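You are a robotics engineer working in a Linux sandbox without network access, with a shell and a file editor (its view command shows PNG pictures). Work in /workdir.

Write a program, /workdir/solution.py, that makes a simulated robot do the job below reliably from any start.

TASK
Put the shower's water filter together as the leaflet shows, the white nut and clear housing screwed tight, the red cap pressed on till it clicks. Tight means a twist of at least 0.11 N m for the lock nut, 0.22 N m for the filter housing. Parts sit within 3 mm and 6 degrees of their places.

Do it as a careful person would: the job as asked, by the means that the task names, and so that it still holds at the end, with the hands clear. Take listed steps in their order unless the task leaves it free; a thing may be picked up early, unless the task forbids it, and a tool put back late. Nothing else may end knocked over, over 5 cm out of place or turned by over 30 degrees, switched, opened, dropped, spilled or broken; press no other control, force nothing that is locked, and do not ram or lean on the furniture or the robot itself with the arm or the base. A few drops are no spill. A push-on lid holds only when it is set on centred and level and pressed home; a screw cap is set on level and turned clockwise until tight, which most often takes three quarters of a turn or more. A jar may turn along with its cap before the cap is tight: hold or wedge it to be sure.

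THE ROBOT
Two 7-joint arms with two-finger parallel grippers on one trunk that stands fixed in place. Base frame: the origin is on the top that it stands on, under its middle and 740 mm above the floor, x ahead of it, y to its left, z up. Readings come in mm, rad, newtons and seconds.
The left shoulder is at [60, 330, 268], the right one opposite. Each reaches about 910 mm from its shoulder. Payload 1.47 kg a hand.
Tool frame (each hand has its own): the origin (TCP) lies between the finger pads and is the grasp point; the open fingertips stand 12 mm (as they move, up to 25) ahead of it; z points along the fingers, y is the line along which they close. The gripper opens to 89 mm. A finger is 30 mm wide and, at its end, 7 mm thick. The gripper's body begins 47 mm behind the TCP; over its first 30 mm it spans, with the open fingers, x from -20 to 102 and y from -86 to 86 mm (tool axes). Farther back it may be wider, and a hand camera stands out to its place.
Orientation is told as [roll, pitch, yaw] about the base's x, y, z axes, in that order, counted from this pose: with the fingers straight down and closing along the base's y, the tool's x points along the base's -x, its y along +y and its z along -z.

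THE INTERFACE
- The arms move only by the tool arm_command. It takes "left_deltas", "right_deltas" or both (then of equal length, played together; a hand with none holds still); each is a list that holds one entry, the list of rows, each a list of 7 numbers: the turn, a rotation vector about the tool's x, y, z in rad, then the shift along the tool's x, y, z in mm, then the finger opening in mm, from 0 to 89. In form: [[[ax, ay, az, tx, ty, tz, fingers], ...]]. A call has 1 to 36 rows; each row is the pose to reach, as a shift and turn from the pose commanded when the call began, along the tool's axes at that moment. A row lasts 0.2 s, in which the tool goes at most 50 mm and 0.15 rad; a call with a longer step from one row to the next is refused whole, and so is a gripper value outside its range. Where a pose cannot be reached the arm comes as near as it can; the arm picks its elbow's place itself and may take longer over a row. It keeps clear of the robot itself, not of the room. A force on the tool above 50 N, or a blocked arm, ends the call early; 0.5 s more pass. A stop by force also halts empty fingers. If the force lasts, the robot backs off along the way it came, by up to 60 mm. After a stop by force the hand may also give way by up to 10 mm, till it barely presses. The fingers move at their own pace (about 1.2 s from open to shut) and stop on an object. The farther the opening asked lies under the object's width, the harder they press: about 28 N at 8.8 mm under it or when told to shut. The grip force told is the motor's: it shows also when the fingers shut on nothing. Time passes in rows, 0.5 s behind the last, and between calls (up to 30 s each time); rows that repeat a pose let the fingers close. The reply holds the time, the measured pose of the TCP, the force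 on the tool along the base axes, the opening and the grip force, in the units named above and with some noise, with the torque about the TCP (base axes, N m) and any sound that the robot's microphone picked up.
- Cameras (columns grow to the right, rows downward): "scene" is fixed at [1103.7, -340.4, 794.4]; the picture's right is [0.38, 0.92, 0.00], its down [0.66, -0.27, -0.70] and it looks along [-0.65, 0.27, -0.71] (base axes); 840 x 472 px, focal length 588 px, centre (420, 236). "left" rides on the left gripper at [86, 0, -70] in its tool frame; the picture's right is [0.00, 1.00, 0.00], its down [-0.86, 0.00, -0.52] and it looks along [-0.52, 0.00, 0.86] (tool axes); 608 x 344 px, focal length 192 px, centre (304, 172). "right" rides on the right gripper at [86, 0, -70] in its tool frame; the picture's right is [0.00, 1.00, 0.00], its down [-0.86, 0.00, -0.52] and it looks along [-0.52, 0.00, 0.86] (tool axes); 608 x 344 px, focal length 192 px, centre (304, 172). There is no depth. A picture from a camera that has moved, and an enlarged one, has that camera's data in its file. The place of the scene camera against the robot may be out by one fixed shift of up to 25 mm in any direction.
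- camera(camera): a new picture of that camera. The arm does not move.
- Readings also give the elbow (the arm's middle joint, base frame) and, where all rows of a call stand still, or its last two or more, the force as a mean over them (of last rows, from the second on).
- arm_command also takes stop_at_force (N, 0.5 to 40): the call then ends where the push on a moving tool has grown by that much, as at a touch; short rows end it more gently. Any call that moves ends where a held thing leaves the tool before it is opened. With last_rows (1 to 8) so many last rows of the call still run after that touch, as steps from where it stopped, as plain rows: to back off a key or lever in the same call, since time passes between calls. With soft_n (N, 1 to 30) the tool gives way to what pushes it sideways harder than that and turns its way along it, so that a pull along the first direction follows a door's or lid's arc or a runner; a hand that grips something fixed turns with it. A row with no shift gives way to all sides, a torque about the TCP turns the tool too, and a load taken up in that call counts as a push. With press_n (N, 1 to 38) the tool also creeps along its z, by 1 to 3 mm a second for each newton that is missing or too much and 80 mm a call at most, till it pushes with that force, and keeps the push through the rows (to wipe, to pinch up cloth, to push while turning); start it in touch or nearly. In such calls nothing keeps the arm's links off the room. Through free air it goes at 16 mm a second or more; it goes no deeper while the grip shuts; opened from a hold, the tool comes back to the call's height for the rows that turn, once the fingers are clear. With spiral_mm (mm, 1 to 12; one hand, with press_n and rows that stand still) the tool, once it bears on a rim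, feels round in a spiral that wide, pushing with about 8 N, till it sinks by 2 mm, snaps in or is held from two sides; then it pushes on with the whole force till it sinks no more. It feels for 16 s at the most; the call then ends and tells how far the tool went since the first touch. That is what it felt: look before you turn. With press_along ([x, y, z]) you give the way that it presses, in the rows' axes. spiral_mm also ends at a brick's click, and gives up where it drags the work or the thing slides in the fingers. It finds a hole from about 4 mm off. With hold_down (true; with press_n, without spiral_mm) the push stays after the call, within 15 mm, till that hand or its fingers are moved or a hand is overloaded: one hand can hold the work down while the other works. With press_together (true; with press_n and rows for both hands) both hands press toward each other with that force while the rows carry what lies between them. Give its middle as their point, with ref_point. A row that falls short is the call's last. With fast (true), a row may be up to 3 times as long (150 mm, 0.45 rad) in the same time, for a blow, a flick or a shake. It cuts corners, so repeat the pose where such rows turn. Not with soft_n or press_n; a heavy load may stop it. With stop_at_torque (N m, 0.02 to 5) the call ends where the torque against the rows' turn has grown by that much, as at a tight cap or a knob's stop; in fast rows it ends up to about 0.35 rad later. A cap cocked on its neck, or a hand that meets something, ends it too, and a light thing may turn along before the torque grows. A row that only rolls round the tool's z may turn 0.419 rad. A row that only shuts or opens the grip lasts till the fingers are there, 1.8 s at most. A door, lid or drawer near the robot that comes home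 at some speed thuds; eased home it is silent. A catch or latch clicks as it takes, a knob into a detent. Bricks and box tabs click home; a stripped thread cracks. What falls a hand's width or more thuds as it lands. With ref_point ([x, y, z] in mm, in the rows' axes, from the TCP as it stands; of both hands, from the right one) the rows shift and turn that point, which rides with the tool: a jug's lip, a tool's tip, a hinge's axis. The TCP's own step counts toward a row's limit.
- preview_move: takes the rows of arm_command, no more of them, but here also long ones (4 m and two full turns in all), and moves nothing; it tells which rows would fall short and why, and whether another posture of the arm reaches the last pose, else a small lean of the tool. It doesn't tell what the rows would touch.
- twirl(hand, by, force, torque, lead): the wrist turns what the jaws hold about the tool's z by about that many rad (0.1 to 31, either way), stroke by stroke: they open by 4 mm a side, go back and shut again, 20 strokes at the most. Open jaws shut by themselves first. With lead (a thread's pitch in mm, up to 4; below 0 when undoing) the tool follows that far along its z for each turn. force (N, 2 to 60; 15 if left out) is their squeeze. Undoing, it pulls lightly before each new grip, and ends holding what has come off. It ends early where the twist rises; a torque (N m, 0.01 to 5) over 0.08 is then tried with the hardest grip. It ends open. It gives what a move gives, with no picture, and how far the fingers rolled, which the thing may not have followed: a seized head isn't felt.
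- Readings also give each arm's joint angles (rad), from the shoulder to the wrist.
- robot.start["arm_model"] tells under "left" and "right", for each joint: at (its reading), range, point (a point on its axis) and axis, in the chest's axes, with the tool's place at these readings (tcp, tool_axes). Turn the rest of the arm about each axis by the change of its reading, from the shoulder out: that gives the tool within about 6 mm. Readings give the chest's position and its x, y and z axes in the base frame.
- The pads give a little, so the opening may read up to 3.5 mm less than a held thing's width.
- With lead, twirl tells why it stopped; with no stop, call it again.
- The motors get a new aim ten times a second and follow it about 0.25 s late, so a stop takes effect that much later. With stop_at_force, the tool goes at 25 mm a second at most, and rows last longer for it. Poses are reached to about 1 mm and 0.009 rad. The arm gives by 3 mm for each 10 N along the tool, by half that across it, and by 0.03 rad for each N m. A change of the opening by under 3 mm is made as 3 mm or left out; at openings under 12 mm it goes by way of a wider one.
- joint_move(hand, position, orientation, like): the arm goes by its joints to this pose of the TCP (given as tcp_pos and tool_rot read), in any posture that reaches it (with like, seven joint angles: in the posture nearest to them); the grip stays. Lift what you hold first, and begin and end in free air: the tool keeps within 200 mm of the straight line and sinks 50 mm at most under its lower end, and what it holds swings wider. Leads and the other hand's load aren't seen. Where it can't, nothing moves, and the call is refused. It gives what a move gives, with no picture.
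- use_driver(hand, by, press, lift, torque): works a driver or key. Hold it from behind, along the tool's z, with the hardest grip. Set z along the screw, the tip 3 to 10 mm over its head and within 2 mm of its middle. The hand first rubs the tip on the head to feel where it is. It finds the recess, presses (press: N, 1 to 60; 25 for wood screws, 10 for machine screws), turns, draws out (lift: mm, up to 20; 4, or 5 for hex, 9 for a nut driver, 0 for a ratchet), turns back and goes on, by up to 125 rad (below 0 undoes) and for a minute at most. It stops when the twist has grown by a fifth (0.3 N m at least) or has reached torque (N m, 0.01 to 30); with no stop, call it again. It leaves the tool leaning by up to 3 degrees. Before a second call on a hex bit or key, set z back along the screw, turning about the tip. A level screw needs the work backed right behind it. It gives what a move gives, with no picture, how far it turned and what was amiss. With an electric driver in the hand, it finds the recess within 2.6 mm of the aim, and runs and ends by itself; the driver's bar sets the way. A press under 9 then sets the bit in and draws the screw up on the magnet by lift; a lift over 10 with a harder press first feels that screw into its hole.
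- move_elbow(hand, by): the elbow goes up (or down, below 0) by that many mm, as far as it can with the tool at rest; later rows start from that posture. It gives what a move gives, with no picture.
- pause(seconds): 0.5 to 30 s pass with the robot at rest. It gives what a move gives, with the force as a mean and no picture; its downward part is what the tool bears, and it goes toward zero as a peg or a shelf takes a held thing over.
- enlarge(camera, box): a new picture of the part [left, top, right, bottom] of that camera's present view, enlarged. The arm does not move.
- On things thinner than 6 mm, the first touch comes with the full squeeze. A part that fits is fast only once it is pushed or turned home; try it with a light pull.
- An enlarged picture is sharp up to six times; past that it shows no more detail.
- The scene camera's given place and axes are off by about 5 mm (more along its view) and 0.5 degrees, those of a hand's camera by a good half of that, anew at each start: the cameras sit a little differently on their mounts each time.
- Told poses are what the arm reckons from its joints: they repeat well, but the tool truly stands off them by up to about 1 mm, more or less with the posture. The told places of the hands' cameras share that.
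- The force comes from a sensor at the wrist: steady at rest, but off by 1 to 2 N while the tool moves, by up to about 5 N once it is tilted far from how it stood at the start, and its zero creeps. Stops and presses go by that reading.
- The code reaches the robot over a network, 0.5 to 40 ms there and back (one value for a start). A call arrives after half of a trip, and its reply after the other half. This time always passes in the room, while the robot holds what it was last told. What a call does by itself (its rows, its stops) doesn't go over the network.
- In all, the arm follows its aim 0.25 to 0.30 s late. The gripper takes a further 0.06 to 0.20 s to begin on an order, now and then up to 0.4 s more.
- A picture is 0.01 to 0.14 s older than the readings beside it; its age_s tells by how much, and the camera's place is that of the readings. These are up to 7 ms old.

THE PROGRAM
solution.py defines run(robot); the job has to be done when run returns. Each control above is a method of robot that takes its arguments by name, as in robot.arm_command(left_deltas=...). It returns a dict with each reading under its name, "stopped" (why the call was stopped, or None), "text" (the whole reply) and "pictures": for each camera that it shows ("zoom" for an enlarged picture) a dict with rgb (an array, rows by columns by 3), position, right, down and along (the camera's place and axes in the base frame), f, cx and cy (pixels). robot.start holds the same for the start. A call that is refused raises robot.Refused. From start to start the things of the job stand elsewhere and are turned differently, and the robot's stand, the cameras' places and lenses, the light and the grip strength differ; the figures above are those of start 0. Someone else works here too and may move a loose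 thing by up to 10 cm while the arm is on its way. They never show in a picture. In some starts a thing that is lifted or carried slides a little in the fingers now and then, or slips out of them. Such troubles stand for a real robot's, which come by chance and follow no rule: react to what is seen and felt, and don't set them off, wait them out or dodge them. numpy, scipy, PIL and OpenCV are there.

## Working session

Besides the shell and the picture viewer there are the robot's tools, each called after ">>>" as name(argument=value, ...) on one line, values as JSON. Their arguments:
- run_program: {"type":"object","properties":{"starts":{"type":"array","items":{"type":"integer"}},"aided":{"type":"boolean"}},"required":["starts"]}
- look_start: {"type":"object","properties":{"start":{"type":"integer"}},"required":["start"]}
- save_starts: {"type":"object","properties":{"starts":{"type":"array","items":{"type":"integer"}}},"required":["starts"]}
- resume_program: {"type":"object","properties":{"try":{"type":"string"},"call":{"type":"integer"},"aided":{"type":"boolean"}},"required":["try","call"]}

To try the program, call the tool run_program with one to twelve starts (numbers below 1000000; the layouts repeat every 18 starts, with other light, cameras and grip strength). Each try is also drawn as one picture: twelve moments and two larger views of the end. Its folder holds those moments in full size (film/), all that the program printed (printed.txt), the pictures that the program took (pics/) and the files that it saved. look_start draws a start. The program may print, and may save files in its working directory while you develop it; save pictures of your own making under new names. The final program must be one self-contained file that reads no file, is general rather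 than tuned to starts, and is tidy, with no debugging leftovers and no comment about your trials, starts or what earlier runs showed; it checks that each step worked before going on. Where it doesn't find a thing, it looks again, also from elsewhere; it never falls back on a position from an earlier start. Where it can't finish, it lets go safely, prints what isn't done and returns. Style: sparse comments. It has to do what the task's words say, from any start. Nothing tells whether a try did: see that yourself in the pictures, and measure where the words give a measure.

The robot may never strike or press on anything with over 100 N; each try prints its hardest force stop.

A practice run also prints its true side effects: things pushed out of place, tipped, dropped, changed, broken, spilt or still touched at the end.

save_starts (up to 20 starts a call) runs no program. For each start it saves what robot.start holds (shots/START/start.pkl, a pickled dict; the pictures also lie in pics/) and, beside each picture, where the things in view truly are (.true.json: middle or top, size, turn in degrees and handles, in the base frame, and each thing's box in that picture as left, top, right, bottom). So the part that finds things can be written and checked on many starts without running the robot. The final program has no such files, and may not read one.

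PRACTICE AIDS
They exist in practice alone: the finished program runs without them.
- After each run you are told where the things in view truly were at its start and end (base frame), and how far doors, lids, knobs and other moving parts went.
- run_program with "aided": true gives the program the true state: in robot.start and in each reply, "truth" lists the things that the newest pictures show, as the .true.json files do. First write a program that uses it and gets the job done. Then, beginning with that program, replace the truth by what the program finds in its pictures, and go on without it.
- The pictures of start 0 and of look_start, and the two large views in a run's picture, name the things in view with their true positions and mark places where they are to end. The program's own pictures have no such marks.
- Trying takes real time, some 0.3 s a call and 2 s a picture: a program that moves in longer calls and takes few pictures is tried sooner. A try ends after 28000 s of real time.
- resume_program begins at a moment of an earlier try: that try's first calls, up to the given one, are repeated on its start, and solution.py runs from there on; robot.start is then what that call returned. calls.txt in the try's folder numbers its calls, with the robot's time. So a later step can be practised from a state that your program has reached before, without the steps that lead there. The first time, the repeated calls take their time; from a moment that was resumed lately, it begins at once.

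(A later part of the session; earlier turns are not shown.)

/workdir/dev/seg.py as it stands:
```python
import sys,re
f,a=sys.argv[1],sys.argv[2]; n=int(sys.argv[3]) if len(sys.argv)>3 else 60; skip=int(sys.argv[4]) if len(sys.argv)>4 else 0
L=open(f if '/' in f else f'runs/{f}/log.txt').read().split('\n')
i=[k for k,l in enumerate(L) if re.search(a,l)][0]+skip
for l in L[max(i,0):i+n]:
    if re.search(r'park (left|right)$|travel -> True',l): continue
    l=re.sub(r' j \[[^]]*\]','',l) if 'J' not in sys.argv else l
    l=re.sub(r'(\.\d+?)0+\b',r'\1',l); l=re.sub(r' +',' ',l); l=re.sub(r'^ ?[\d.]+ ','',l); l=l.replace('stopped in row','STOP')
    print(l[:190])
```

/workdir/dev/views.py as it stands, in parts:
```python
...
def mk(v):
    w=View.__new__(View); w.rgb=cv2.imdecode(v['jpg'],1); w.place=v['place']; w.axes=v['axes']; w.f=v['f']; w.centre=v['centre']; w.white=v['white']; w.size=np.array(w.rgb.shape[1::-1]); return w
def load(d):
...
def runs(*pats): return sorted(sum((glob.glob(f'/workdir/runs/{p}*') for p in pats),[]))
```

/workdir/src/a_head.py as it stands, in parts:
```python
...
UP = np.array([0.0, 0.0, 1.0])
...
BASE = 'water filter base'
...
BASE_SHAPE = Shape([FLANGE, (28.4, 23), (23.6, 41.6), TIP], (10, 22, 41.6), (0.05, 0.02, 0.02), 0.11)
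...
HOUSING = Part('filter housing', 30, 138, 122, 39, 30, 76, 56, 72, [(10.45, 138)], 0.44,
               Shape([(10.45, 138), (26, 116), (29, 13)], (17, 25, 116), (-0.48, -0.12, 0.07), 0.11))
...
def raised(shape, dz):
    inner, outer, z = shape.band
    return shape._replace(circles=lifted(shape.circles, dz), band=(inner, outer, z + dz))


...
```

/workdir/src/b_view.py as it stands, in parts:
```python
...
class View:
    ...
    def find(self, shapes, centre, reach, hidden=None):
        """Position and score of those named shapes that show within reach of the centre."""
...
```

>>> run_program(starts=[6,7,10,11,13,14,15,16,37,48], aided=true)

```text
start 6: the program ran to its end; ended at 478 s after 370 calls; force stops 0; side effects: none; picture: runs/026_start6/film.png
truly, at the start (base frame, mm): water filter base middle [485.0, -145.0, 69.0], turned 95.0 degrees; sealing ring middle [651.0, -209.0, 14.0], turned 90.0 degrees; steel strainer middle [326.0, -138.0, 9.0], turned 91.0 degrees; gold cartridge middle [197.0, -210.0, 14.0], turned 81.0 degrees; orange cartridge middle [251.0, -139.0, 14.0], turned 91.0 degrees; black cartridge middle [327.0, -218.0, 14.0], turned 91.0 degrees; sediment pad middle [176.0, -140.0, 9.0], turned 91.0 degrees; lock nut middle [627.0, -127.0, 12.0], turned 90.0 degrees; filter housing middle [763.0, -153.0, 73.0], turned 90.0 degrees; dust cap middle [690.0, -128.0, 12.0], turned 90.0 degrees; filter layer tray middle [251.0, -179.0, 7.0], turned 1.0 degrees; filter leaflet middle [708.0, 145.0, 133.0], turned -6.0 degrees; small red t-shirt middle [296.0, 146.0, 11.0], its own corners (two of the hem, then the upper outer ends) [[269.0, 255.0, 12.0], [343.0, 255.0, 8.0], [362.0, 176.0, 9.0], [231.0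, 174.0, 11.0]], the middle of its top edge [291.0, 258.0, 8.0], 27% lying open; filter housing tray middle [701.0, -173.0, 7.0], turned 0.0 degrees
truly, at the end (base frame, mm): water filter base middle [489.0, -153.0, 69.0], turned -26.0 degrees; sealing ring middle [489.0, -154.0, 27.0], turned -34.0 degrees; steel strainer middle [488.0, -154.0, 47.0], turned -37.0 degrees; gold cartridge middle [488.0, -153.0, 62.0], turned -60.0 degrees; orange cartridge middle [488.0, -153.0, 82.0], turned -26.0 degrees; black cartridge middle [488.0, -153.0, 102.0], turned -37.0 degrees; sediment pad middle [489.0, -152.0, 117.0], turned -53.0 degrees; lock nut middle [489.0, -153.0, 130.0], turned -44.0 degrees; filter housing middle [489.0, -153.0, 99.0], turned -106.0 degrees; dust cap middle [489.0, -153.0, 163.0], turned 96.0 degrees
The lock nut took a twist of 0.23 N m.
The filter housing took a twist of 0.38 N m.
The filter is put together.
t 478.0 real 997 cpu 21

start 7: the program ran to its end; ended at 454 s after 329 calls; force stops 0; side effects: none; picture: runs/026_start7/film.png
truly, at the start (base frame, mm): water filter base middle [465.0, -114.0, 69.0], turned -41.0 degrees; sealing ring middle [650.0, -213.0, 14.0], turned 87.0 degrees; steel strainer middle [327.0, -166.0, 9.0], turned 89.0 degrees; gold cartridge middle [239.0, -264.0, 14.0], turned -119.0 degrees; orange cartridge middle [252.0, -165.0, 14.0], turned 89.0 degrees; black cartridge middle [326.0, -246.0, 14.0], turned 89.0 degrees; sediment pad middle [161.0, -183.0, 9.0], turned 123.0 degrees; lock nut middle [629.0, -131.0, 12.0], turned 87.0 degrees; filter housing middle [765.0, -161.0, 73.0], turned 87.0 degrees; dust cap middle [692.0, -133.0, 12.0], turned 87.0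 degrees; filter leaflet middle [626.0, 80.0, 133.0], turned 1.0 degrees; small red t-shirt middle [296.0, 146.0, 11.0], its own corners (two of the hem, then the upper outer ends) [[269.0, 255.0, 12.0], [343.0, 255.0, 8.0], [362.0, 176.0, 9.0], [231.0, 174.0, 11.0]], the middle of its top edge [291.0, 258.0, 8.0], 27% lying open; filter layer tray middle [252.0, -205.0, 7.0], turned -1.0 degrees; filter housing tray middle [702.0, -179.0, 7.0], turned -3.0 degrees
truly, at the end (base frame, mm): water filter base middle [466.0, -110.0, 69.0], turned 89.0 degrees; sealing ring middle [465.0, -110.0, 27.0], turned -126.0 degrees; steel strainer middle [465.0, -110.0, 47.0], turned -145.0 degrees; gold cartridge middle [465.0, -110.0, 62.0], turned 139.0 degrees; orange cartridge middle [465.0, -110.0, 82.0], turned -140.0 degrees; black cartridge middle [465.0, -109.0, 102.0], turned -146.0 degrees; sediment pad middle [466.0, -110.0, 117.0], turned -121.0 degrees; lock nut middle [466.0, -110.0, 130.0], turned -166.0 degrees; filter housing middle [466.0, -110.0, 99.0], turned 156.0 degrees; dust cap middle [466.0, -110.0, 163.0], turned 75.0 degrees
The lock nut took a twist of 0.22 N m.
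The filter housing took a twist of 0.34 N m.
The filter is put together.
t 453.9 real 964 cpu 21

start 10: the program ran to its end; ended at 200 s after 159 calls; force stops 0; side effects: none; picture: runs/026_start10/film.png
truly, at the start (base frame, mm): water filter base middle [490.0, -181.0, 69.0], turned -45.0 degrees; sealing ring middle [656.0, -214.0, 14.0], turned 89.0 degrees; steel strainer middle [336.0, -175.0, 9.0], turned 77.0 degrees; gold cartridge middle [204.0, -247.0, 14.0], turned -15.0 degrees; orange cartridge middle [263.0, -157.0, 14.0], turned 77.0 degrees; black cartridge middle [318.0, -253.0, 14.0], turned 77.0 degrees; sediment pad middle [115.0, -105.0, 5.0], turned -86.0 degrees; lock nut middle [632.0, -132.0, 12.0], turned 89.0 degrees; filter housing middle [768.0, -159.0, 73.0], turned 89.0 degrees; dust cap middle [695.0, -133.0, 12.0], turned 89.0 degrees; filter leaflet middle [632.0, 80.0, 133.0], turned 3.0 degrees; filter layer tray middle [254.0, -196.0, 7.0], turned -13.0 degrees; small red t-shirt middle [296.0, 146.0, 11.0], its own corners (two of the hem, then the upper outer ends) [[269.0, 255.0, 12.0], [343.0, 255.0, 8.0], [362.0, 176.0, 9.0], [231.0, 174.0, 11.0]], the middle of its top edge [291.0, 258.0, 8.0], 27% lying open; filter housing tray middle [706.0, -178.0, 7.0], turned -1.0 degrees
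truly, at the end (base frame, mm): water filter base middle [494.0, -182.0, 69.0], turned -45.0 degrees; sealing ring middle [493.0, -182.0, 27.0], turned 92.0 degrees; steel strainer middle [495.0, -182.0, 47.0], turned 68.0 degrees; gold cartridge middle [200.0, -249.0, 14.0], turned -14.0 degrees; orange cartridge middle [263.0, -159.0, 14.0], turned 77.0 degrees; black cartridge middle [317.0, -254.0, 14.0], turned 77.0 degrees; sediment pad middle [115.0, -105.0, 5.0], turned -86.0 degrees; lock nut middle [632.0, -132.0, 12.0], turned 89.0 degrees; filter housing middle [768.0, -159.0, 73.0], turned 89.0 degrees; dust cap middle [695.0, -133.0, 12.0], turned 89.0 degrees
Trying again: the gold cartridge was not gripped well.
Trying again: the gold cartridge was not gripped well.
Trying again: the gold cartridge was not gripped well.
Trying again: the gold cartridge was not gripped well.
Trying again: the gold cartridge was not gripped well.
Trying again: the gold cartridge was not gripped well.
Trying again: the gold cartridge was not gripped well.
Stopped: the gold cartridge could not be fitted. Not done: gold cartridge, orange cartridge, black cartridge, sediment pad, lock nut, filter housing, dust cap
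t 200.2 real 403 cpu 21

start 11: the program ran to its end; ended at 491 s after 349 calls; force stops 0; side effects: none; picture: runs/026_start11/film.png
truly, at the start (base frame, mm): water filter base middle [486.0, -119.0, 69.0], turned -137.0 degrees; sealing ring middle [656.0, -186.0, 14.0], turned 84.0 degrees; steel strainer middle [325.0, -140.0, 9.0], turned 90.0 degrees; gold cartridge middle [238.0, -240.0, 14.0], turned -120.0 degrees; orange cartridge middle [250.0, -140.0, 14.0], turned 90.0 degrees; black cartridge middle [325.0, -220.0, 14.0], turned 90.0 degrees; sediment pad middle [175.0, -140.0, 9.0], turned 90.0 degrees; lock nut middle [640.0, -103.0, 12.0], turned 84.0 degrees; filter housing middle [773.0, -143.0, 73.0], turned 84.0 degrees; dust cap middle [702.0, -110.0, 12.0], turned 84.0 degrees; small red t-shirt middle [296.0, 146.0, 11.0], its own corners (two of the hem, then the upper outer ends) [[269.0, 255.0, 12.0], [343.0, 255.0, 8.0], [362.0, 176.0, 9.0], [231.0, 174.0, 11.0]], the middle of its top edge [291.0, 258.0, 8.0], 27% lying open; filter layer tray middle [250.0, -180.0, 7.0], turned 0.0 degrees; filter leaflet middle [734.0, 140.0, 133.0], turned 13.0 degrees
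truly, at the end (base frame, mm): water filter base middle [491.0, -119.0, 69.0], turned 14.0 degrees; sealing ring middle [492.0, -119.0, 27.0], turned -118.0 degrees; steel strainer middle [491.0, -120.0, 47.0], turned -121.0 degrees; gold cartridge middle [492.0, -120.0, 62.0], turned -5.0 degrees; orange cartridge middle [491.0, -120.0, 82.0], turned -117.0 degrees; black cartridge middle [491.0, -120.0, 102.0], turned -123.0 degrees; sediment pad middle [491.0, -120.0, 117.0], turned -139.0 degrees; lock nut middle [491.0, -119.0, 130.0], turned -168.0 degrees; filter housing middle [491.0, -119.0, 99.0], turned 152.0 degrees; dust cap middle [491.0, -119.0, 163.0], turned 83.0 degrees
Trying again: the steel strainer slipped out of the fingers.
The lock nut took a twist of 0.18 N m.
The filter housing took a twist of 0.32 N m.
The filter is put together.
t 490.7 real 975 cpu 30

start 13: the program ran to its end; ended at 239 s after 235 calls; force stops 0; side effects: none; picture: runs/026_start13/film.png
truly, at the start (base frame, mm): water filter base middle [507.0, -177.0, 69.0], turned -39.0 degrees; sealing ring middle [656.0, -206.0, 14.0], turned 93.0 degrees; steel strainer middle [330.0, -139.0, 9.0], turned 89.0 degrees; gold cartridge middle [210.0, -204.0, 14.0], turned -3.0 degrees; orange cartridge middle [255.0, -137.0, 14.0], turned 89.0 degrees; black cartridge middle [329.0, -219.0, 14.0], turned 89.0 degrees; sediment pad middle [160.0, -115.0, 9.0], turned -104.0 degrees; lock nut middle [627.0, -127.0, 12.0], turned 93.0 degrees; filter housing middle [765.0, -144.0, 73.0], turned 93.0 degrees; dust cap middle [690.0, -123.0, 12.0], turned 93.0 degrees; filter leaflet middle [671.0, 143.0, 133.0], turned -11.0 degrees; small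 red t-shirt middle [296.0, 146.0, 11.0], its own corners (two of the hem, then the upper outer ends) [[269.0, 255.0, 12.0], [343.0, 255.0, 8.0], [362.0, 176.0, 9.0], [231.0, 174.0, 11.0]], the middle of its top edge [291.0, 258.0, 8.0], 27% lying open; filter layer tray middle [254.0, -177.0, 7.0], turned -1.0 degrees
truly, at the end (base frame, mm): water filter base middle [508.0, -174.0, 69.0], turned -39.0 degrees; sealing ring middle [508.0, -174.0, 28.0], turned 89.0 degrees; steel strainer middle [508.0, -173.0, 47.0], turned 80.0 degrees; gold cartridge middle [508.0, -173.0, 62.0], turned -11.0 degrees; orange cartridge middle [508.0, -174.0, 82.0], turned 102.0 degrees; black cartridge middle [508.0, -174.0, 102.0], turned 106.0 degrees; sediment pad middle [441.0, -322.0, 25.0], turned -10.0 degrees; lock nut middle [627.0, -127.0, 12.0], turned 93.0 degrees; filter housing middle [765.0, -144.0, 73.0], turned 93.0 degrees; dust cap middle [690.0, -123.0, 12.0], turned 93.0 degrees
Trying again: the sediment pad slipped out of the fingers.
Trying again: the fingers met something at the sediment pad.
Trying again: the fingers met something at the sediment pad.
Trying again: the fingers met something at the sediment pad.
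Trying again: the fingers met something at the sediment pad.
Trying again: the fingers met something at the sediment pad.
Trying again: the fingers met something at the sediment pad.
Stopped: the sediment pad could not be fitted. Not done: sediment pad, lock nut, filter housing, dust cap
t 239.2 real 475 cpu 23

start 14: the program ran to its end; ended at 446 s after 330 calls; force stops 0; side effects: none; picture: runs/026_start14/film.png
truly, at the start (base frame, mm): water filter base middle [528.0, -123.0, 69.0], turned -81.0 degrees; sealing ring middle [660.0, -216.0, 14.0], turned 90.0 degrees; steel strainer middle [338.0, -175.0, 9.0], turned 82.0 degrees; gold cartridge middle [216.0, -250.0, 14.0], turned 50.0 degrees; orange cartridge middle [264.0, -165.0, 14.0], turned 82.0 degrees; black cartridge middle [328.0, -255.0, 14.0], turned 82.0 degrees; sediment pad middle [190.0, -155.0, 9.0], turned 82.0 degrees; lock nut middle [635.0, -135.0, 12.0], turned 90.0 degrees; filter housing middle [772.0, -160.0, 73.0], turned 90.0 degrees; dust cap middle [698.0, -135.0, 12.0], turned 90.0 degrees; small red t-shirt middle [296.0, 146.0, 11.0], its own corners (two of the hem, then the upper outer ends) [[269.0, 255.0, 12.0], [343.0, 255.0, 8.0], [362.0, 176.0, 9.0], [231.0, 174.0, 11.0]], the middle of its top edge [291.0, 258.0, 8.0], 27% lying open; filter layer tray middle [259.0, -205.0, 7.0], turned -8.0 degrees
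truly, at the end (base frame, mm): water filter base middle [534.0, -118.0, 69.0], turned 85.0 degrees; sealing ring middle [534.0, -117.0, 27.0], turned -105.0 degrees; steel strainer middle [534.0, -118.0, 47.0], turned -113.0 degrees; gold cartridge middle [534.0, -118.0, 62.0], turned -6.0 degrees; orange cartridge middle [534.0, -118.0, 82.0], turned -114.0 degrees; black cartridge middle [534.0, -117.0, 102.0], turned -115.0 degrees; sediment pad middle [534.0, -117.0, 117.0], turned -148.0 degrees; lock nut middle [534.0, -118.0, 130.0], turned -113.0 degrees; filter housing middle [534.0, -118.0, 99.0], turned 165.0 degrees; dust cap middle [534.0, -118.0, 163.0], turned 87.0 degrees
The lock nut took a twist of 0.17 N m.
The filter housing took a twist of 0.41 N m.
The filter is put together.
t 445.7 real 953 cpu 21

start 15: the program ran to its end; ended at 501 s after 377 calls; force stops 0; side effects: none; picture: runs/026_start15/film.png
truly, at the start (base frame, mm): water filter base middle [459.0, -164.0, 69.0], turned 95.0 degrees; sealing ring middle [642.0, -188.0, 14.0], turned 88.0 degrees; steel strainer middle [329.0, -124.0, 9.0], turned 95.0 degrees; gold cartridge middle [234.0, -213.0, 14.0], turned 123.0 degrees; orange cartridge middle [255.0, -130.0, 14.0], turned 95.0 degrees; black cartridge middle [336.0, -204.0, 14.0], turned 95.0 degrees; sediment pad middle [173.0, -289.0, 5.0], turned -67.0 degrees; lock nut middle [621.0, -106.0, 12.0], turned 88.0 degrees; filter housing middle [756.0, -137.0, 73.0], turned 88.0 degrees; dust cap middle [683.0, -109.0, 12.0], turned 88.0 degrees; small red t-shirt middle [296.0, 146.0, 11.0], its own corners (two of the hem, then the upper outer ends) [[269.0, 255.0, 12.0], [343.0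, 255.0, 8.0], [362.0, 176.0, 9.0], [231.0, 174.0, 11.0]], the middle of its top edge [291.0, 258.0, 8.0], 27% lying open; filter leaflet middle [741.0, 147.0, 133.0], turned -3.0 degrees; filter layer tray middle [258.0, -170.0, 7.0], turned 5.0 degrees; filter housing tray middle [694.0, -154.0, 7.0], turned -2.0 degrees
truly, at the end (base frame, mm): water filter base middle [469.0, -156.0, 69.0], turned -149.0 degrees; sealing ring middle [469.0, -157.0, 27.0], turned -151.0 degrees; steel strainer middle [469.0, -157.0, 47.0], turned -142.0 degrees; gold cartridge middle [469.0, -156.0, 62.0], turned -100.0 degrees; orange cartridge middle [470.0, -156.0, 82.0], turned -154.0 degrees; black cartridge middle [470.0, -156.0, 102.0], turned -149.0 degrees; sediment pad middle [470.0, -157.0, 117.0], turned 131.0 degrees; lock nut middle [469.0, -156.0, 130.0], turned -171.0 degrees; filter housing middle [469.0, -156.0, 99.0], turned 123.0 degrees; dust cap middle [469.0, -156.0, 163.0], turned 90.0 degrees
The lock nut took a twist of 0.21 N m.
The filter housing took a twist of 0.32 N m.
The filter is put together.
t 501.4 real 1008 cpu 20

start 16: the program ran to its end; ended at 438 s after 326 calls; force stops 0; side effects: none; picture: runs/026_start16/film.png
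truly, at the start (base frame, mm): water filter base middle [475.0, -134.0, 69.0], turned 74.0 degrees; sealing ring middle [653.0, -186.0, 14.0], turned 83.0 degrees; steel strainer middle [325.0, -140.0, 9.0], turned 90.0 degrees; gold cartridge middle [104.0, -157.0, 10.0], turned -123.0 degrees; orange cartridge middle [250.0, -140.0, 14.0], turned 90.0 degrees; black cartridge middle [325.0, -220.0, 14.0], turned 90.0 degrees; sediment pad middle [199.0, -71.0, 5.0], turned 80.0 degrees; lock nut middle [638.0, -103.0, 12.0], turned 83.0 degrees; filter housing middle [771.0, -144.0, 73.0], turned 83.0 degrees; dust cap middle [700.0, -110.0, 12.0], turned 83.0 degrees; small red t-shirt middle [296.0, 146.0, 11.0], its own corners (two of the hem, then the upper outer ends) [[269.0, 255.0, 12.0], [343.0, 255.0, 8.0], [362.0, 176.0, 9.0], [231.0, 174.0, 11.0]], the middle of its top edge [291.0, 258.0, 8.0], 27% lying open; filter leaflet middle [649.0, 134.0, 133.0], turned 7.0 degrees; filter layer tray middle [250.0, -180.0, 7.0], turned 0.0 degrees; filter housing tray middle [707.0, -156.0, 7.0], turned -7.0 degrees
truly, at the end (base frame, mm): water filter base middle [482.0, -141.0, 69.0], turned -132.0 degrees; sealing ring middle [481.0, -141.0, 27.0], turned -125.0 degrees; steel strainer middle [482.0, -140.0, 47.0], turned -121.0 degrees; gold cartridge middle [482.0, -140.0, 62.0], turned -27.0 degrees; orange cartridge middle [482.0, -140.0, 82.0], turned -115.0 degrees; black cartridge middle [482.0, -140.0, 102.0], turned -120.0 degrees; sediment pad middle [482.0, -140.0, 117.0], turned -136.0 degrees; lock nut middle [482.0, -141.0, 130.0], turned -135.0 degrees; filter housing middle [482.0, -141.0, 99.0], turned 150.0 degrees; dust cap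 middle [482.0, -141.0, 163.0], turned 79.0 degrees
The lock nut took a twist of 0.22 N m.
The filter housing took a twist of 0.33 N m.
The filter is put together.
t 438.5 real 897 cpu 21

start 37: the program ran to its end; ended at 478 s after 349 calls; force stops 0; side effects: none; picture: runs/026_start37/film.png
truly, at the start (base frame, mm): water filter base middle [484.0, -107.0, 69.0], turned -71.0 degrees; sealing ring middle [636.0, -204.0, 14.0], turned 83.0 degrees; steel strainer middle [325.0, -140.0, 9.0], turned 90.0 degrees; gold cartridge middle [193.0, -237.0, 14.0], turned 101.0 degrees; orange cartridge middle [250.0, -140.0, 14.0], turned 90.0 degrees; black cartridge middle [325.0, -220.0, 14.0], turned 90.0 degrees; sediment pad middle [108.0, -216.0, 5.0], turned 89.0 degrees; lock nut middle [621.0, -121.0, 12.0], turned 83.0 degrees; filter housing middle [754.0, -162.0, 73.0], turned 83.0 degrees; dust cap middle [683.0, -128.0, 12.0], turned 83.0 degrees; filter layer tray middle [250.0, -180.0, 7.0], turned 0.0 degrees; small red t-shirt middle [296.0, 146.0, 11.0], its own corners (two of the hem, then the upper outer ends) [[269.0, 255.0, 12.0], [343.0, 255.0, 8.0], [362.0, 176.0, 9.0], [231.0, 174.0, 11.0]], the middle of its top edge [291.0, 258.0, 8.0], 27% lying open; filter leaflet middle [737.0, 139.0, 133.0], turned -9.0 degrees; filter housing tray middle [690.0, -175.0, 7.0], turned -7.0 degrees
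truly, at the end (base frame, mm): water filter base middle [492.0, -105.0, 69.0], turned 55.0 degrees; sealing ring middle [492.0, -106.0, 27.0], turned -153.0 degrees; steel strainer middle [492.0, -106.0, 47.0], turned -153.0 degrees; gold cartridge middle [492.0, -105.0, 62.0], turned -70.0 degrees; orange cartridge middle [492.0, -105.0, 82.0], turned -148.0 degrees; black cartridge middle [493.0, -105.0, 102.0], turned -149.0 degrees; sediment pad middle [493.0, -105.0, 117.0], turned 146.0 degrees; lock nut middle [492.0, -105.0, 130.0], turned -166.0 degrees; filter housing middle [492.0, -105.0, 99.0], turned 152.0 degrees; dust cap middle [492.0, -105.0, 163.0], turned 71.0 degrees
Trying again: the fingers met something at the steel strainer.
The lock nut took a twist of 0.22 N m.
The filter housing took a twist of 0.40 N m.
The filter is put together.
t 477.5 real 1027 cpu 22

start 48: the program ran to its end; ended at 108 s after 101 calls; force stops 7, the hardest at 73 N; side effects: none; picture: runs/026_start48/film.png
truly, at the start (base frame, mm): water filter base middle [519.0, 157.0, 69.0], turned -169.0 degrees; sealing ring middle [566.0, 310.0, 14.0], turned 180.0 degrees; steel strainer middle [490.0, -25.0, 9.0], turned -180.0 degrees; gold cartridge middle [586.0, -103.0, 14.0], turned -55.0 degrees; orange cartridge middle [490.0, -100.0, 14.0], turned -180.0 degrees; black cartridge middle [570.0, -25.0, 14.0], turned -180.0 degrees; sediment pad middle [422.0, -209.0, 5.0], turned 8.0 degrees; lock nut middle [485.0, 285.0, 12.0], turned 180.0 degrees; filter housing middle [510.0, 422.0, 73.0], turned 180.0 degrees; dust cap middle [485.0, 348.0, 12.0], turned 180.0 degrees; filter leaflet middle [259.0, 278.0, 133.0], turned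 80.0 degrees; filter layer tray middle [530.0, -100.0, 7.0], turned 90.0 degrees; small red t-shirt middle [204.0, -54.0, 11.0], its own corners (two of the hem, then the upper outer ends) [[95.0, -81.0, 12.0], [95.0, -7.0, 8.0], [174.0, 12.0, 9.0], [176.0, -119.0, 11.0]], the middle of its top edge [92.0, -59.0, 8.0], 27% lying open; filter housing tray middle [530.0, 360.0, 7.0], turned 90.0 degrees
truly, at the end (base frame, mm): water filter base middle [519.0, 157.0, 69.0], turned -169.0 degrees; sealing ring middle [566.0, 310.0, 14.0], turned 180.0 degrees; steel strainer middle [490.0, -25.0, 9.0], turned -180.0 degrees; gold cartridge middle [586.0, -103.0, 14.0], turned -55.0 degrees; orange cartridge middle [490.0, -100.0, 14.0], turned -180.0 degrees; black cartridge middle [570.0, -25.0, 14.0], turned -180.0 degrees; sediment pad middle [422.0, -209.0, 5.0], turned 8.0 degrees; lock nut middle [485.0, 285.0, 12.0], turned 180.0 degrees; filter housing middle [510.0, 419.0, 73.0], turned -172.0 degrees; dust cap middle [485.0, 348.0, 12.0], turned 180.0 degrees; filter leaflet middle [259.0, 278.0, 133.0], turned 80.0 degrees
Trying again: the fingers met something at the sealing ring.
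Trying again: the fingers met something at the sealing ring.
Trying again: the fingers met something at the sealing ring.
Trying again: the fingers met something at the sealing ring.
Trying again: the fingers met something at the sealing ring.
Trying again: the fingers met something at the sealing ring.
Trying again: the fingers met something at the sealing ring.
Stopped: the sealing ring could not be fitted. Not done: sealing ring, steel strainer, gold cartridge, orange cartridge, black cartridge, sediment pad, lock nut, filter housing, dust cap
t 107.5 real 240 cpu 26
```

```bash
cd /workdir; python3 dev/seg.py 026_start10 "fit gold" 42 | cut -c1-260
```

```text
#70 fit gold cartridge
#70 pick gold cartridge
#70 approach gold cartridge
#70 pickings -> [St(2.5,r,2.63,0),St(2.5,r,2.81,0),St(3.1,r,2.98,0),St(3.3,r,2.46,0)..1]
#72 . arm r 8 [226.1,-259.0,205.9] F [0.5,-0.2,-0.2] M 0.02 w 88.7 
#72 first_reached -> St(2.5,r,2.63,0)
#72 glance right [183.0, -235.0] gold cartridge
#73 . pic 19 {camera:right, box:[133,85,477,280]} 
#73 truth gold cartridge [204.0,-247.0,14.0] [4.0,24.0] tilt 0
#73 find -> {gold cart:[[203.0, -248.0],0.588], orange ca:[[263.0, -160.0],0.566], sediment :[[118.0, -108.0],0.466], black car:[[316.0, -255.0],0.338]}
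#73 <- glance True
#73 pickings -> [St(2.4,r,2.63,0),St(2.6,r,2.81,0),St(3.0,r,2.46,0),St(3.1,r,-1.92,0)..13]
#75 . arm r 1 [207.3,-249.9,204.7] F [0.2,0.4,0.1] M 0.06 w 53.9 
#75 first_reached -> St(2.4,r,2.63,0)
#75 <- approach St(2.4,r,2.63,0)
#76 . arm r 5 [205.5,-249.6,75.9] F [0.1,0.4,0.5] M 0.04 w 53.9 
#77 . pic 20 {camera:right, box:[233,185,376,266]} 
#77 truth gold cartridge [204.0,-247.0,14.0] [4.0,24.0] tilt 0
#77 fit [203.0, -248.0] [[6.4,24],[19.45,24],[21.05,24]] 8 -> [[202.7, -248.4],0.626]
#78 . arm r 1 [206.3,-249.9,58.0] F [0.3,0.0,0.6] M 0.03 w 53.9 
#79 . arm r 6 {stop_at_f:3} [206.9,-251.2,37.0] F [0.3,0.2,0.0] M 0.05 w 53.9 
#80 . arm r 1 [206.9,-251.2,37.4] F [-0.3,0.6,1.2] M 0.31 w 45.6 
#80 !! pick Retry('the gold cartridge was not gripped well')
#80 put_back
#81 . arm r 1 [206.9,-251.2,37.4] F [0.2,0.1,0.2] M 0.03 w 57.7 
#82 . arm r 5 [206.6,-251.1,204.9] F [0.5,0.1,0.1] M 0.05 w 57.7 
#82 pick gold cartridge
#82 approach gold cartridge
#82 pickings -> [St(2.1,r,2.63,0),St(2.1,r,2.46,0),St(2.5,r,2.81,0),St(2.8,r,2.28,0)..16]
#84 . arm r 3 [246.2,-272.4,205.0] F [0.0,0.2,0.3] M 0.03 w 88.7 
#84 first_reached -> St(2.1,r,2.63,0)
#84 glance right [202.7, -248.4] gold cartridge
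#85 . pic 21 {camera:right, box:[132,85,477,280]} 
#85 truth gold cartridge [203.0,-248.0,14.0] [4.0,24.0] tilt 0
#85 find -> {orange ca:[[263.7, -160.4],0.627], gold cart:[[203.7, -249.4],0.57], sediment :[[119.7, -109.4],0.465], black car:[[316.7, -255.4],0.448]}
#85 <- glance True
```

```bash
cd /workdir; python3 dev/seg.py 026_start48 "pick seal" 75 | grep -v "^.*  \. pic" | cut -c1-240 | tail -32
```

```text
#20 . pic 9 {camera:left, box:[252,98,417,191]} 
#20 truth water filter base [519.0,157.0,69.0] [0.0,137.0] tilt 0
#20 fit [520.0, 162.0] [[33.7,5],[28.4,23],[23.6,41.6],[5.3,137]] 8 -> [[522.2, 161.3],0.443]
#20 fit [522.2, 161.3] [[5.3,137]] 2.4 -> [[522.5, 161.6],0.674]
#20 fit [522.2, 161.3] [[33.7,5]] 2.4 -> [[521.8, 161.0],0.515]
#22 . arm l 5 [593.0,363.6,205.5] F [-0.1,0.2,-0.2] M 0.02 w 88.8 
#22 first_reached -> St(2.8,l,-1.57,1)
#22 glance left [567.0, 313.0] sealing ring
#23 . pic 10 {camera:left, box:[149,84,493,279]} 
#23 truth sealing ring [566.0,310.0,14.0] [11.0,17.0] tilt 0
#23 find -> {lock nut:[[483.0, 288.0],0.676], dust cap:[[483.0, 352.0],0.372], sealing r:[[563.0, 312.0],0.369]}
#23 <- glance True
#23 pickings -> [St(1.3,l,-1.57,-1),St(1.4,l,-1.39,-1),St(1.7,l,-1.22,1),St(1.7,l,-1.22,-1)..41]
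#25 . arm l 3 [536.9,316.2,205.0] F [-0.2,-0.1,-0.3] M 0.03 w 15.8 
#25 first_reached -> St(1.3,l,-1.57,-1)
#25 <- approach St(1.3,l,-1.57,-1)
#26 . arm l 5 [543.9,318.3,88.9] F [-2.5,-0.4,41.5] M 0.11 w 15.8 
#27 . pic 11 {camera:left, box:[205,165,361,253]} 
#27 truth sealing ring [566.0,310.0,14.0] [11.0,17.0] tilt 0
#27 fit [563.0, 312.0] [[24.1,7],[28.7,7]] 8 -> [[567.8, 313.3],0.373]
#27 fit [563.0, 312.0] [[24.1,14],[28.7,14]] 8 -> [[565.5, 313.2],0.567]
#28 . arm l 1 [545.8,318.4,86.5] F [-0.6,0.0,-0.3] M 0.05 w 15.8 STOP 1 (left hand): the force on the tool passed its limit at 56 N (the readings 
#29 . arm l 12 {stop_at_f:3} [546.1,316.8,86.3] F [0.1,-0.3,0.0] M 0.0 w 15.8 STOP 2 (left hand): the force on the tool changed by as much as was asked; the c 
#29 !! pick Retry('the fingers met something at the sealing ring')
#29 put_back
#30 . arm l 1 [546.2,316.8,86.3] F [0.1,-0.2,0.1] M 0.01 w 28.1 
#31 . arm l 4 [545.9,316.6,205.1] F [-0.2,0.0,0.0] M 0.02 w 28.1 
#31 pick sealing ring
#31 approach sealing ring
#31 pickings -> [St(1.2,l,-1.57,1),St(1.3,l,-1.57,-1),St(1.3,l,-1.39,1),St(1.4,l,-1.39,-1)..59]
#33 . arm l 3 [591.3,363.7,204.7] F [0.1,0.3,0.0] M -0.01 w 88.4 
#33 first_reached -> St(1.2,l,-1.57,1)
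```

```bash
cd /workdir; python3 dev/seg.py 026_start48 "survey" 14 | cut -c1-600; ls runs/026_start48/pics | head -20; cat dev/mont.py
```

```text
#1 survey
#2 . pic 1 {camera:scene} 
#2 leaflet -> [[236.0, 312.0],1.36,1.248]
#2 find -> {orange ca:[[474.2, -82.6],0.53], black car:[[556.8, -4.2],0.469], gold cart:[[573.6, -84.0],0.436], sediment :[[409.8, -196.0],0.422], steel str:[[474.2, -5.6],0.407], lock nut:[
#3 . pic 2 {camera:scene, box:[158,243,565,472]} 
#3 find -> {orange ca:[[474.0, -81.0],0.615], black car:[[556.0, -4.0],0.565], gold cart:[[573.0, -85.0],0.564], sediment :[[409.0, -196.0],0.559], steel str:[[473.0, -4.0],0.424]}
#4 . pic 3 {camera:scene, box:[390,125,685,291]} 
#4 find -> {lock nut:[[466.0, 317.0],0.572], dust cap:[[466.0, 381.0],0.401], sealing r:[[549.0, 350.0],0.358], water fil:[[501.0, 185.0],0.134]}
#5 . pic 4 {camera:scene, box:[292,176,635,368]} 
#5 truth water filter base [519.0,157.0,69.0] [0.0,137.0] tilt 0
#5 find -> {black car:[[556.0, -4.0],0.571], lock nut:[[466.0, 317.0],0.551], steel str:[[474.0, -4.0],0.44], sealing r:[[545.0, 349.0],0.359], water fil:[[502.0, 185.0],0.149]}
#5 fit sealing ring
#5 pick sealing ring
#5 approach sealing ring
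000_left.json
000_left.png
000_right.json
000_right.png
000_scene.json
000_scene.png
002_scene.json
002_scene.png
003_zoom.json
003_zoom.png
004_zoom.json
004_zoom.png
006_zoom.json
006_zoom.png
010_zoom.json
010_zoom.png
013_zoom.json
013_zoom.png
016_zoom.json
016_zoom.png
import sys
from PIL import Image, ImageDraw
def mont(files, out='/tmp/m.png', cols=2, w=None):
    ims=[Image.open(f).convert('RGB') for f in files]
    if w: ims=[i.resize((w,int(i.height*w/i.width)),Image.LANCZOS) for i in ims]
    W=max(i.width for i in ims); H=max(i.height for i in ims)
    rows=(len(ims)+cols-1)//cols
    M=Image.new('RGB',(W*cols,H*rows))
    for k,(i,f) in enumerate(zip(ims,files)):
        ImageDraw.Draw(i).text((3,3),'/'.join(f.split('/')[-3:]),fill=(255,255,0))
        M.paste(i,((k%cols)*W,(k//cols)*H))
    M.save(out)
if __name__=='__main__':
    a=sys.argv[1:]
    mont(a[3:],a[0],int(a[1]),int(a[2]) or None)
```

```bash
cd /workdir; ls runs/026_start10/pics | sed -n 40,52p; python3 dev/mont.py /tmp/m.png 2 700 runs/026_start48/pics/002_scene.png runs/026_start48/pics/004_zoom.png runs/026_start10/pics/077_zoom.png runs/026_start10/pics/073_zoom.png
```

```text
069_zoom.png
083_zoom.json
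083_zoom.png
086_zoom.json
086_zoom.png
091_zoom.json
091_zoom.png
100_zoom.json
100_zoom.png
105_zoom.json
105_zoom.png
114_zoom.json
114_zoom.pngTraceback (most recent call last):
  File "/workdir/dev/mont.py", line 15, in <module>
    mont(a[3:],a[0],int(a[1]),int(a[2]) or None)
    ~~~~^^^^^^^^^^^^^^^^^^^^^^^^^^^^^^^^^^^^^^^^
  File "/workdir/dev/mont.py", line 4, in mont
    ims=[Image.open(f).convert('RGB') for f in files]
         ~~~~~~~~~~^^^
    fp = builtins.open(filename, "rb")
FileNotFoundError: [Errno 2] No such file or directory: 'runs/026_start10/pics/077_zoom.png'
```

```bash
cd /workdir; python3 dev/mont.py /tmp/m.png 2 700 runs/026_start48/pics/002_scene.png runs/026_start48/pics/004_zoom.png runs/026_start10/pics/083_zoom.png runs/026_start10/pics/086_zoom.png
```

```text
(no output)
```

View /tmp/m.png

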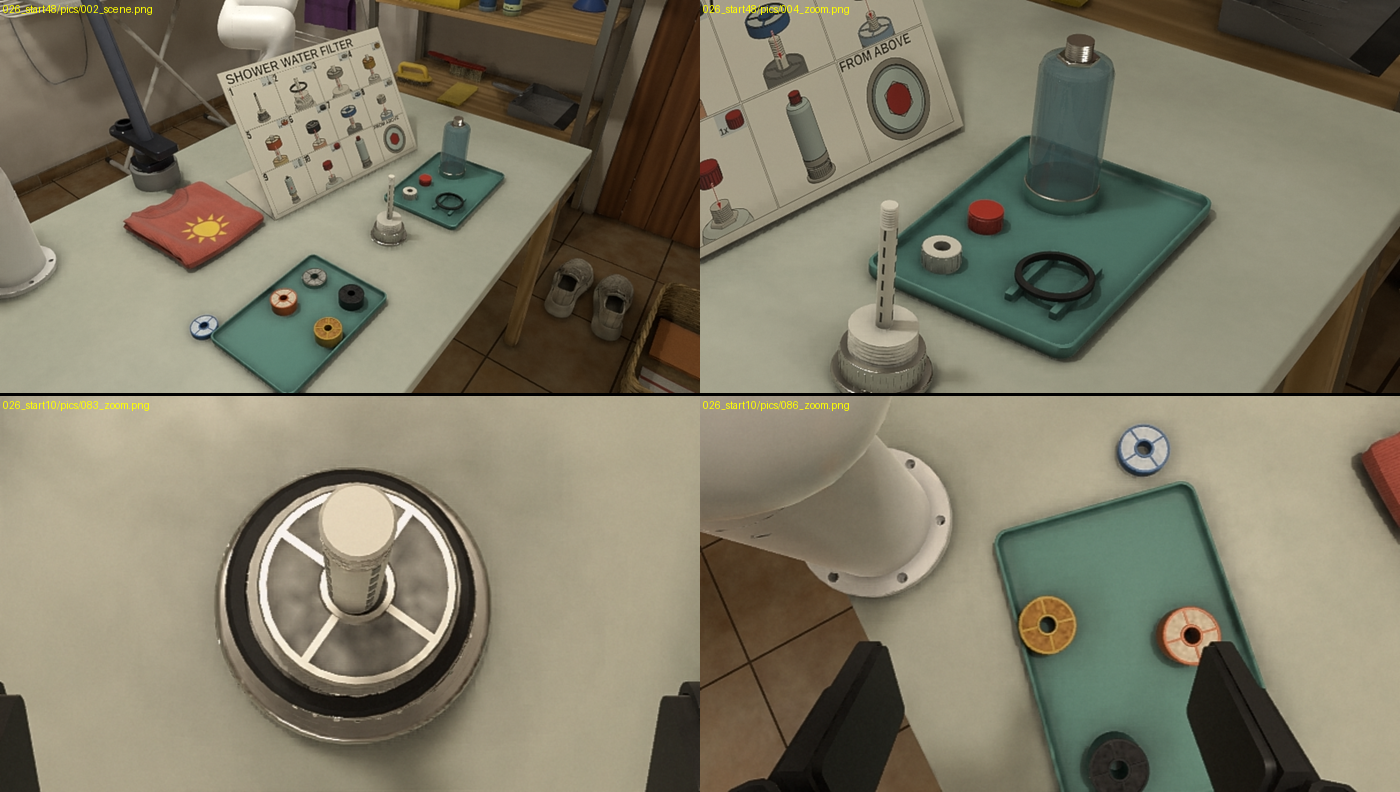

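```bash
cd /workdir; python3 dev/seg.py 026_start13 "pick sedi" 60 | grep -v "^.*  \. pic" | cut -c1-200 | sed -n 14,52p; ls runs/026_start13/pics | grep png | tail -22 | tr '\n' ' '
```

```text
#154 . arm r 5 [164.4,-115.5,62.6] F [-0.3,0.1,0.1] M 0.02 w 53.6 
#155 . pic 34 {camera:right, box:[233,184,377,265]} 
#155 truth sediment pad [160.0,-115.0,9.0] [4.0,14.0] tilt 0
#155 fit [161.0, -115.0] [[6.4,10],[19.45,10],[21.05,10]] 8 -> [[161.6, -115.7],0.508]
#156 . arm r 1 [166.5,-115.6,43.1] F [-0.5,-0.1,0.0] M 0.0 w 53.6 
#157 . arm r 4 {stop_at_f:3} [166.0,-115.9,31.2] F [-0.7,0.2,-0.1] M 0.03 w 53.6 
#158 . arm r 1 [167.0,-114.6,32.2] F [-0.5,2.0,3.6] M -0.16 w 44.4 
#158 place sediment pad
#158 carry sediment pad
#160 . arm r 17 [164.6,-116.2,101.3] F [-0.3,0.0,-1.9] M 0.03 w 44.0 STOP 3 (right hand): the held thing left the tool; the commanded pose is now the 
#160 travel -> False
#162 . arm r 15 [546.2,-244.0,178.7] F [-0.6,0.1,-0.2] M -0.04 w 0.0 thud
#162 !! travel Retry('the sediment pad slipped out of the fingers')
#162 !! first_reached Retry('the sediment pad slipped out of the fingers')
#162 !! carry Retry('the sediment pad slipped out of the fingers')
#162 !! place Retry('the sediment pad slipped out of the fingers')
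#162 put_back
#163 . arm r 1 [546.2,-244.0,178.7] F [-0.5,0.1,-0.3] M -0.04 w 12.0 
#164 . arm r 1 [545.8,-244.4,204.5] F [-0.8,-0.1,-0.3] M -0.08 w 12.0 
#164 pick sediment pad
#164 approach sediment pad
#164 glance right [517.65, -191.41] sediment pad 220
#165 . pic 35 {camera:right, box:[34,21,575,328]} 
#165 truth water filter base [508.0,-174.0,69.0] [0.0,137.0] tilt 0
#165 truth sealing ring [508.0,-174.0,28.0] [24.0,32.0] tilt 2
#165 truth steel strainer [508.0,-173.0,47.0] [42.0,52.0] tilt 0
#165 truth gold cartridge [508.0,-173.0,62.0] [52.0,72.0] tilt 0
#165 truth orange cartridge [508.0,-174.0,82.0] [72.0,92.0] tilt 0
#165 truth black cartridge [508.0,-174.0,102.0] [92.0,112.0] tilt 0
#165 find -> {sediment :[[437.65, -328.41],0.521], lock nut:[[628.65, -127.41],0.502], dust cap:[[691.65, -124.41],0.341], water fil:[[508.65, -171.41],0.143]}
#165 <- glance True
#165 pickings -> [St(1.3,r,1.76,0),St(1.3,r,1.93,0),St(1.3,r,1.58,0),St(1.3,r,2.11,0)..46]
#167 . arm r 5 [446.8,-376.2,204.7] F [-0.7,0.3,-0.1] M -0.06 w 88.8 
#167 first_reached -> St(1.3,r,1.76,0)
#167 glance right [437.65, -328.41] sediment pad
#168 . pic 36 {camera:right, box:[131,86,477,282]} 
#168 truth sediment pad [441.0,-322.0,25.0] [14.0,36.0] tilt 163
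#168 find -> {sediment :[[442.65, -321.41],0.593]}
#168 <- glance True
132_zoom.png 143_zoom.png 146_zoom.png 151_zoom.png 158_zoom.png 159_zoom.png 170_zoom.png 173_zoom.png 178_zoom.png 189_zoom.png 192_zoom.png 196_zoom.png 204_zoom.png 208_zoom.png 216_zoom.png 220_zoom.png 228_zoom.png 232_zoom.png 240_zoom.png 244_zoom.png 251_zoom.png 256_zoom.png 
```

```bash
cd /workdir; python3 dev/mont.py /tmp/m.png 2 600 runs/026_start13/pics/{173,178,189,196}_zoom.png; grep -n "STOP 3" runs/026_start13/log.txt | head -2; grep -h "held thing left" runs/026_start13/calls.txt | head -2 | cut -c1-700
```

```text
(no output)
```

View /tmp/m.png

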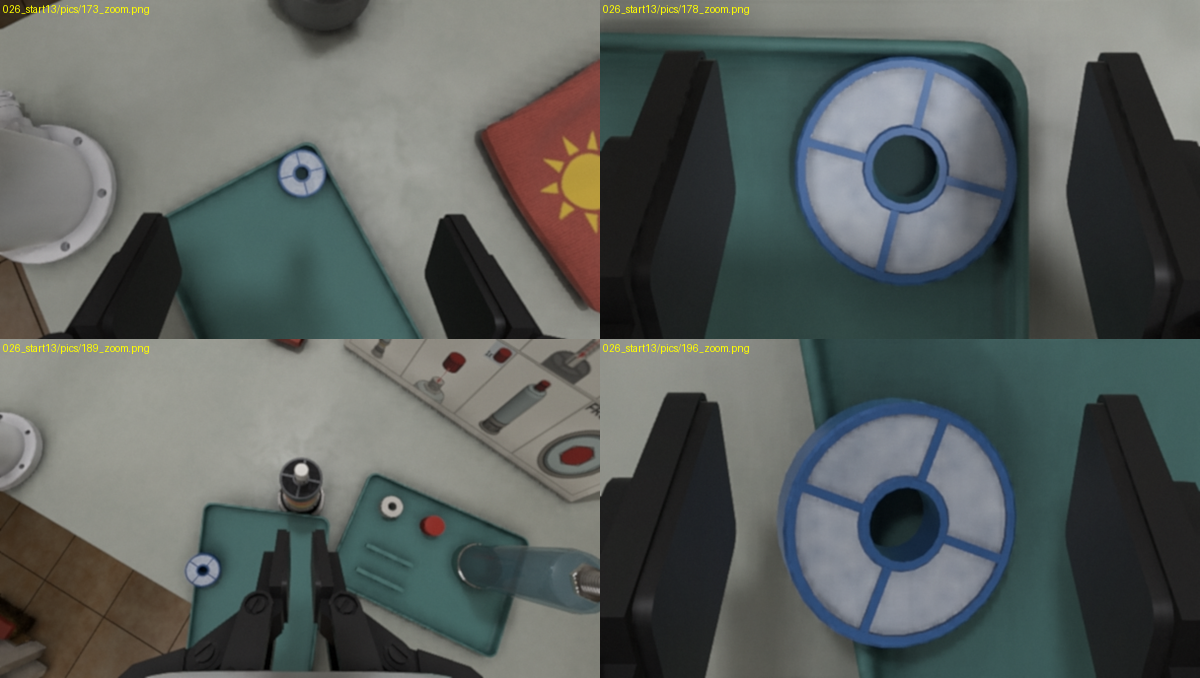

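```bash
cd /workdir/dev; ls ../shots/3 ../shots/3/pics; python3 -c "
import json;d=json.load(open('../shots/3/pics/000_scene.true.json'));print(type(d), (d if isinstance(d,list) else list(d.items()))[0])"; cat ../runs/026_start48/pics/002_scene.json; python3 rstat.py 026 | head -30
```

```text
../shots/3:
pics
start.pkl

../shots/3/pics:
000_left.json
000_left.png
000_left.true.json
000_right.json
000_right.png
000_right.true.json
000_scene.json
000_scene.png
000_scene.true.json
<class 'dict'> ('time_s', 0.0)
{"position": [927.0, -478.2, 647.6], "right": [0.7853, 0.6191, 0.0], "down": [0.3577, -0.4538, -0.8162], "along": [-0.5053, 0.641, -0.5778], "f": 612.0, "cx": 420.0, "cy": 236.0, "age_s": 0.045}
```

```bash
cd /workdir/dev; python3 -c "
import json;d=json.load(open('../shots/3/pics/000_scene.true.json'));print(list(d), [ (k,v[:1]) for k,v in d.items() if isinstance(v,list)])"; cat rstat.py; nproc
```

```text
['time_s', 'things'] [('things', [{'name': 'water filter base', 'centre': [460.0, -146.0, 69.0], 'size': [70.0, 70.0, 137.0], 'yaw': 72.0, 'tilt': 0, 'foot_top_z': [0.0, 137.0], 'box': [362, 233, 408, 324]}])]
import sys,re,glob
for d in sorted(sum((glob.glob(f'runs/{a}*') for a in sys.argv[1:]),[])):
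    L=open(d+'/log.txt').read().split('\n'); out=[]; cur=''
    for k,l in enumerate(L):
        m=re.search(r'#\d+ fit (\w+)',l)
        if m: cur=m.group(1)[:4]; out.append('\n  '+cur+':')
        if ' measure_hold ' in l and '!!' not in l:
            tr=[x for x in L[k+1:k+5] if 'truth' in x]; ft=[x for x in L[k+1:k+6] if ' fit [' in x][0]
            n=list(map(float,re.findall(r'-?\d+\.?\d*',ft.split(' fit ')[1])))
            out.append(f' hold d({n[-3]-n[0]:.1f},{n[-2]-n[1]:.1f}) s{n[-1]:.2f}')
            if tr:
                t=list(map(float,re.findall(r'-?\d+\.?\d*',tr[-1].split('truth')[1])))
                out.append(f' dz{(t[3]+t[4])/2-n[2]:.1f} t{t[5]:.0f}')
        if re.search(r'<- lower',l):
            j=k-1
            while ' lower ' not in L[j]: j-=1
            out.append(f" low:{l.split()[-1][0]}{sum('stopped' in x for x in L[j:k])}")
        if re.search(r'<- sits',l):
            ft=[x for x in L[k-4:k] if ' fit [' in x]
            if ft:
                n=list(map(float,re.findall(r'-?\d+\.?\d*',ft[-1].split(' fit ')[1])))
                out.append(f" sits:{l.split()[-1][0]} s{n[-1]:.2f} d({n[-3]-n[0]:.1f},{n[-2]-n[1]:.1f})")
        if '<- measure_axis' in l:
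            ft=[x for x in L[k-3:k] if ' fit [' in x]
            out.append(' axis '+'/'.join(x.split(',')[-1][:4] for x in ft))
        if '!!' in l and re.search(r'!! (pick|place|screw|press|fit)',l): out.append(' !!'+l.split('!!')[1][:60])
        if ' swing ' in l and '<-' not in l: out.append(' SWING')
        if ' survey' in l: out.append(' SURVEY')
        if '<- glance False' in l: out.append(' NOTSEEN')
    print(d,''.join(out))
2
```

```bash
cd /workdir/dev; cat > t10.py <<'E'
from views import *
import json, time
from PIL import Image
def truth(start):
    T={}
    for f in glob.glob(f'/workdir/shots/{start%18}/pics/*.true.json'):
        for t in json.load(open(f))['things']: T[t['name']]=np.array(t['centre'][:2])
    return T
def pic(f):
    d=json.load(open(f.replace('.png','.json'))); d['rgb']=np.array(Image.open(f).convert('RGB')); return d
if __name__=='__main__':
  for d in runs('019','021','025','026'):
    st=int(d.split('start')[1]); T=truth(st)
    tiles=[mk(v) for v in load(d) if v['camera']=='scene'][:3]
    out=d[-11:]
    for name,shape in ((BASE,BASE_SHAPE),(HOUSING.name,raised(HOUSING.shape,3))):
        if name not in T: out+=' none'; continue
        row=[]
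        for dz in (-30,-20,-10,0,10,20,30):
            best=0
            for t in tiles:
                w=copy(t); w.place=w.place+dz*UP
                f=w.find({name:shape._replace(least=-1)},T[name],70)
                best=max(best,f[name][1])
            row.append(best)
        out+=' | '+' '.join(f'{s:.2f}' for s in row)
    print(out,flush=True)
E
python3 t10.py
```

```text
Traceback (most recent call last):
  File "/workdir/dev/t10.py", line 14, in <module>
    tiles=[mk(v) for v in load(d) if v['camera']=='scene'][:3]
                          ~~~~^^^
  File "/workdir/dev/views.py", line 6, in load
    V={v['pic']:v for v in pickle.load(open(d+'/V.pkl','rb'))}; st=[]; cur=None; out=[]; last=None
                                       ~~~~^^^^^^^^^^^^^^^^^
FileNotFoundError: [Errno 2] No such file or directory: '/workdir/runs/019_start19/V.pkl'
```

```bash
cd /workdir/dev; sed -i "s/runs('019','021'/runs('021'/" t10.py; python3 t10.py
```

```text
/021_start1 | 0.14 0.18 0.20 0.22 0.20 0.14 0.13 | 0.25 0.29 0.28 0.28 0.30 0.27 0.24
021_start12 | 0.20 0.26 0.33 0.34 0.27 0.24 0.20 | 0.31 0.33 0.34 0.33 0.33 0.33 0.31
/021_start2 | 0.17 0.22 0.25 0.21 0.20 0.18 0.16 | 0.34 0.33 0.34 0.34 0.34 0.32 0.27
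/021_start3 | 0.13 0.18 0.20 0.22 0.12 0.11 0.15 | 0.22 0.25 0.26 0.26 0.23 0.21 0.18
/025_start0 | 0.18 0.20 0.25 0.27 0.28 0.22 0.16 | 0.33 0.34 0.35 0.36 0.36 0.36 0.31
025_start17 | 0.26 0.32 0.33 0.29 0.25 0.22 0.21 | 0.32 0.33 0.32 0.32 0.34 0.35 0.31
/025_start4 | 0.19 0.25 0.27 0.24 0.19 0.16 0.15 | 0.30 0.31 0.33 0.31 0.30 0.27 0.25
/025_start5 | 0.27 0.31 0.30 0.25 0.22 0.19 0.17 | 0.36 0.35 0.35 0.34 0.36 0.34 0.29
/025_start6 | 0.18 0.22 0.22 0.21 0.17 0.15 0.15 | 0.34 0.34 0.35 0.35 0.36 0.33 0.30
/025_start7 | 0.16 0.23 0.26 0.24 0.21 0.16 0.15 | 0.27 0.29 0.30 0.29 0.29 0.27 0.26
/025_start8 | 0.21 0.27 0.30 0.29 0.23 0.18 0.16 | 0.27 0.29 0.31 0.30 0.28 0.28 0.27
/025_start9 | 0.25 0.28 0.31 0.29 0.23 0.21 0.19 | 0.33 0.34 0.31 0.31 0.31 0.32 0.31
026_start10 | 0.14 0.17 0.22 0.24 0.19 0.14 0.12 | 0.25 0.30 0.33 0.33 0.35 0.32 0.29
026_start11 | 0.16 0.21 0.24 0.23 0.20 0.16 0.14 | 0.32 0.36 0.37 0.37 0.37 0.35 0.35
026_start13 | 0.25 0.30 0.33 0.30 0.23 0.22 0.21 | 0.35 0.34 0.34 0.34 0.31 0.31 0.27
026_start14 | 0.20 0.23 0.24 0.21 0.18 0.17 0.17 | 0.32 0.33 0.33 0.31 0.29 0.27 0.24
026_start15 | 0.16 0.20 0.24 0.19 0.14 0.12 0.14 | 0.14 0.20 0.21 0.22 0.16 0.14 0.13
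026_start16 | 0.13 0.17 0.24 0.25 0.18 0.13 0.13 | 0.33 0.35 0.37 0.37 0.38 0.35 0.31
026_start37 | 0.19 0.25 0.27 0.24 0.22 0.17 0.12 | 0.31 0.33 0.30 0.33 0.32 0.30 0.26
026_start48 | 0.13 0.18 0.22 0.15 0.12 0.11 0.12 | 0.11 0.14 0.14 0.10 0.09 0.08 0.06
/026_start6 | 0.18 0.22 0.22 0.20 0.17 0.15 0.15 | 0.34 0.33 0.35 0.35 0.36 0.33 0.30
/026_start7 | 0.15 0.22 0.25 0.24 0.20 0.16 0.15 | 0.28 0.29 0.30 0.29 0.29 0.27 0.26
```

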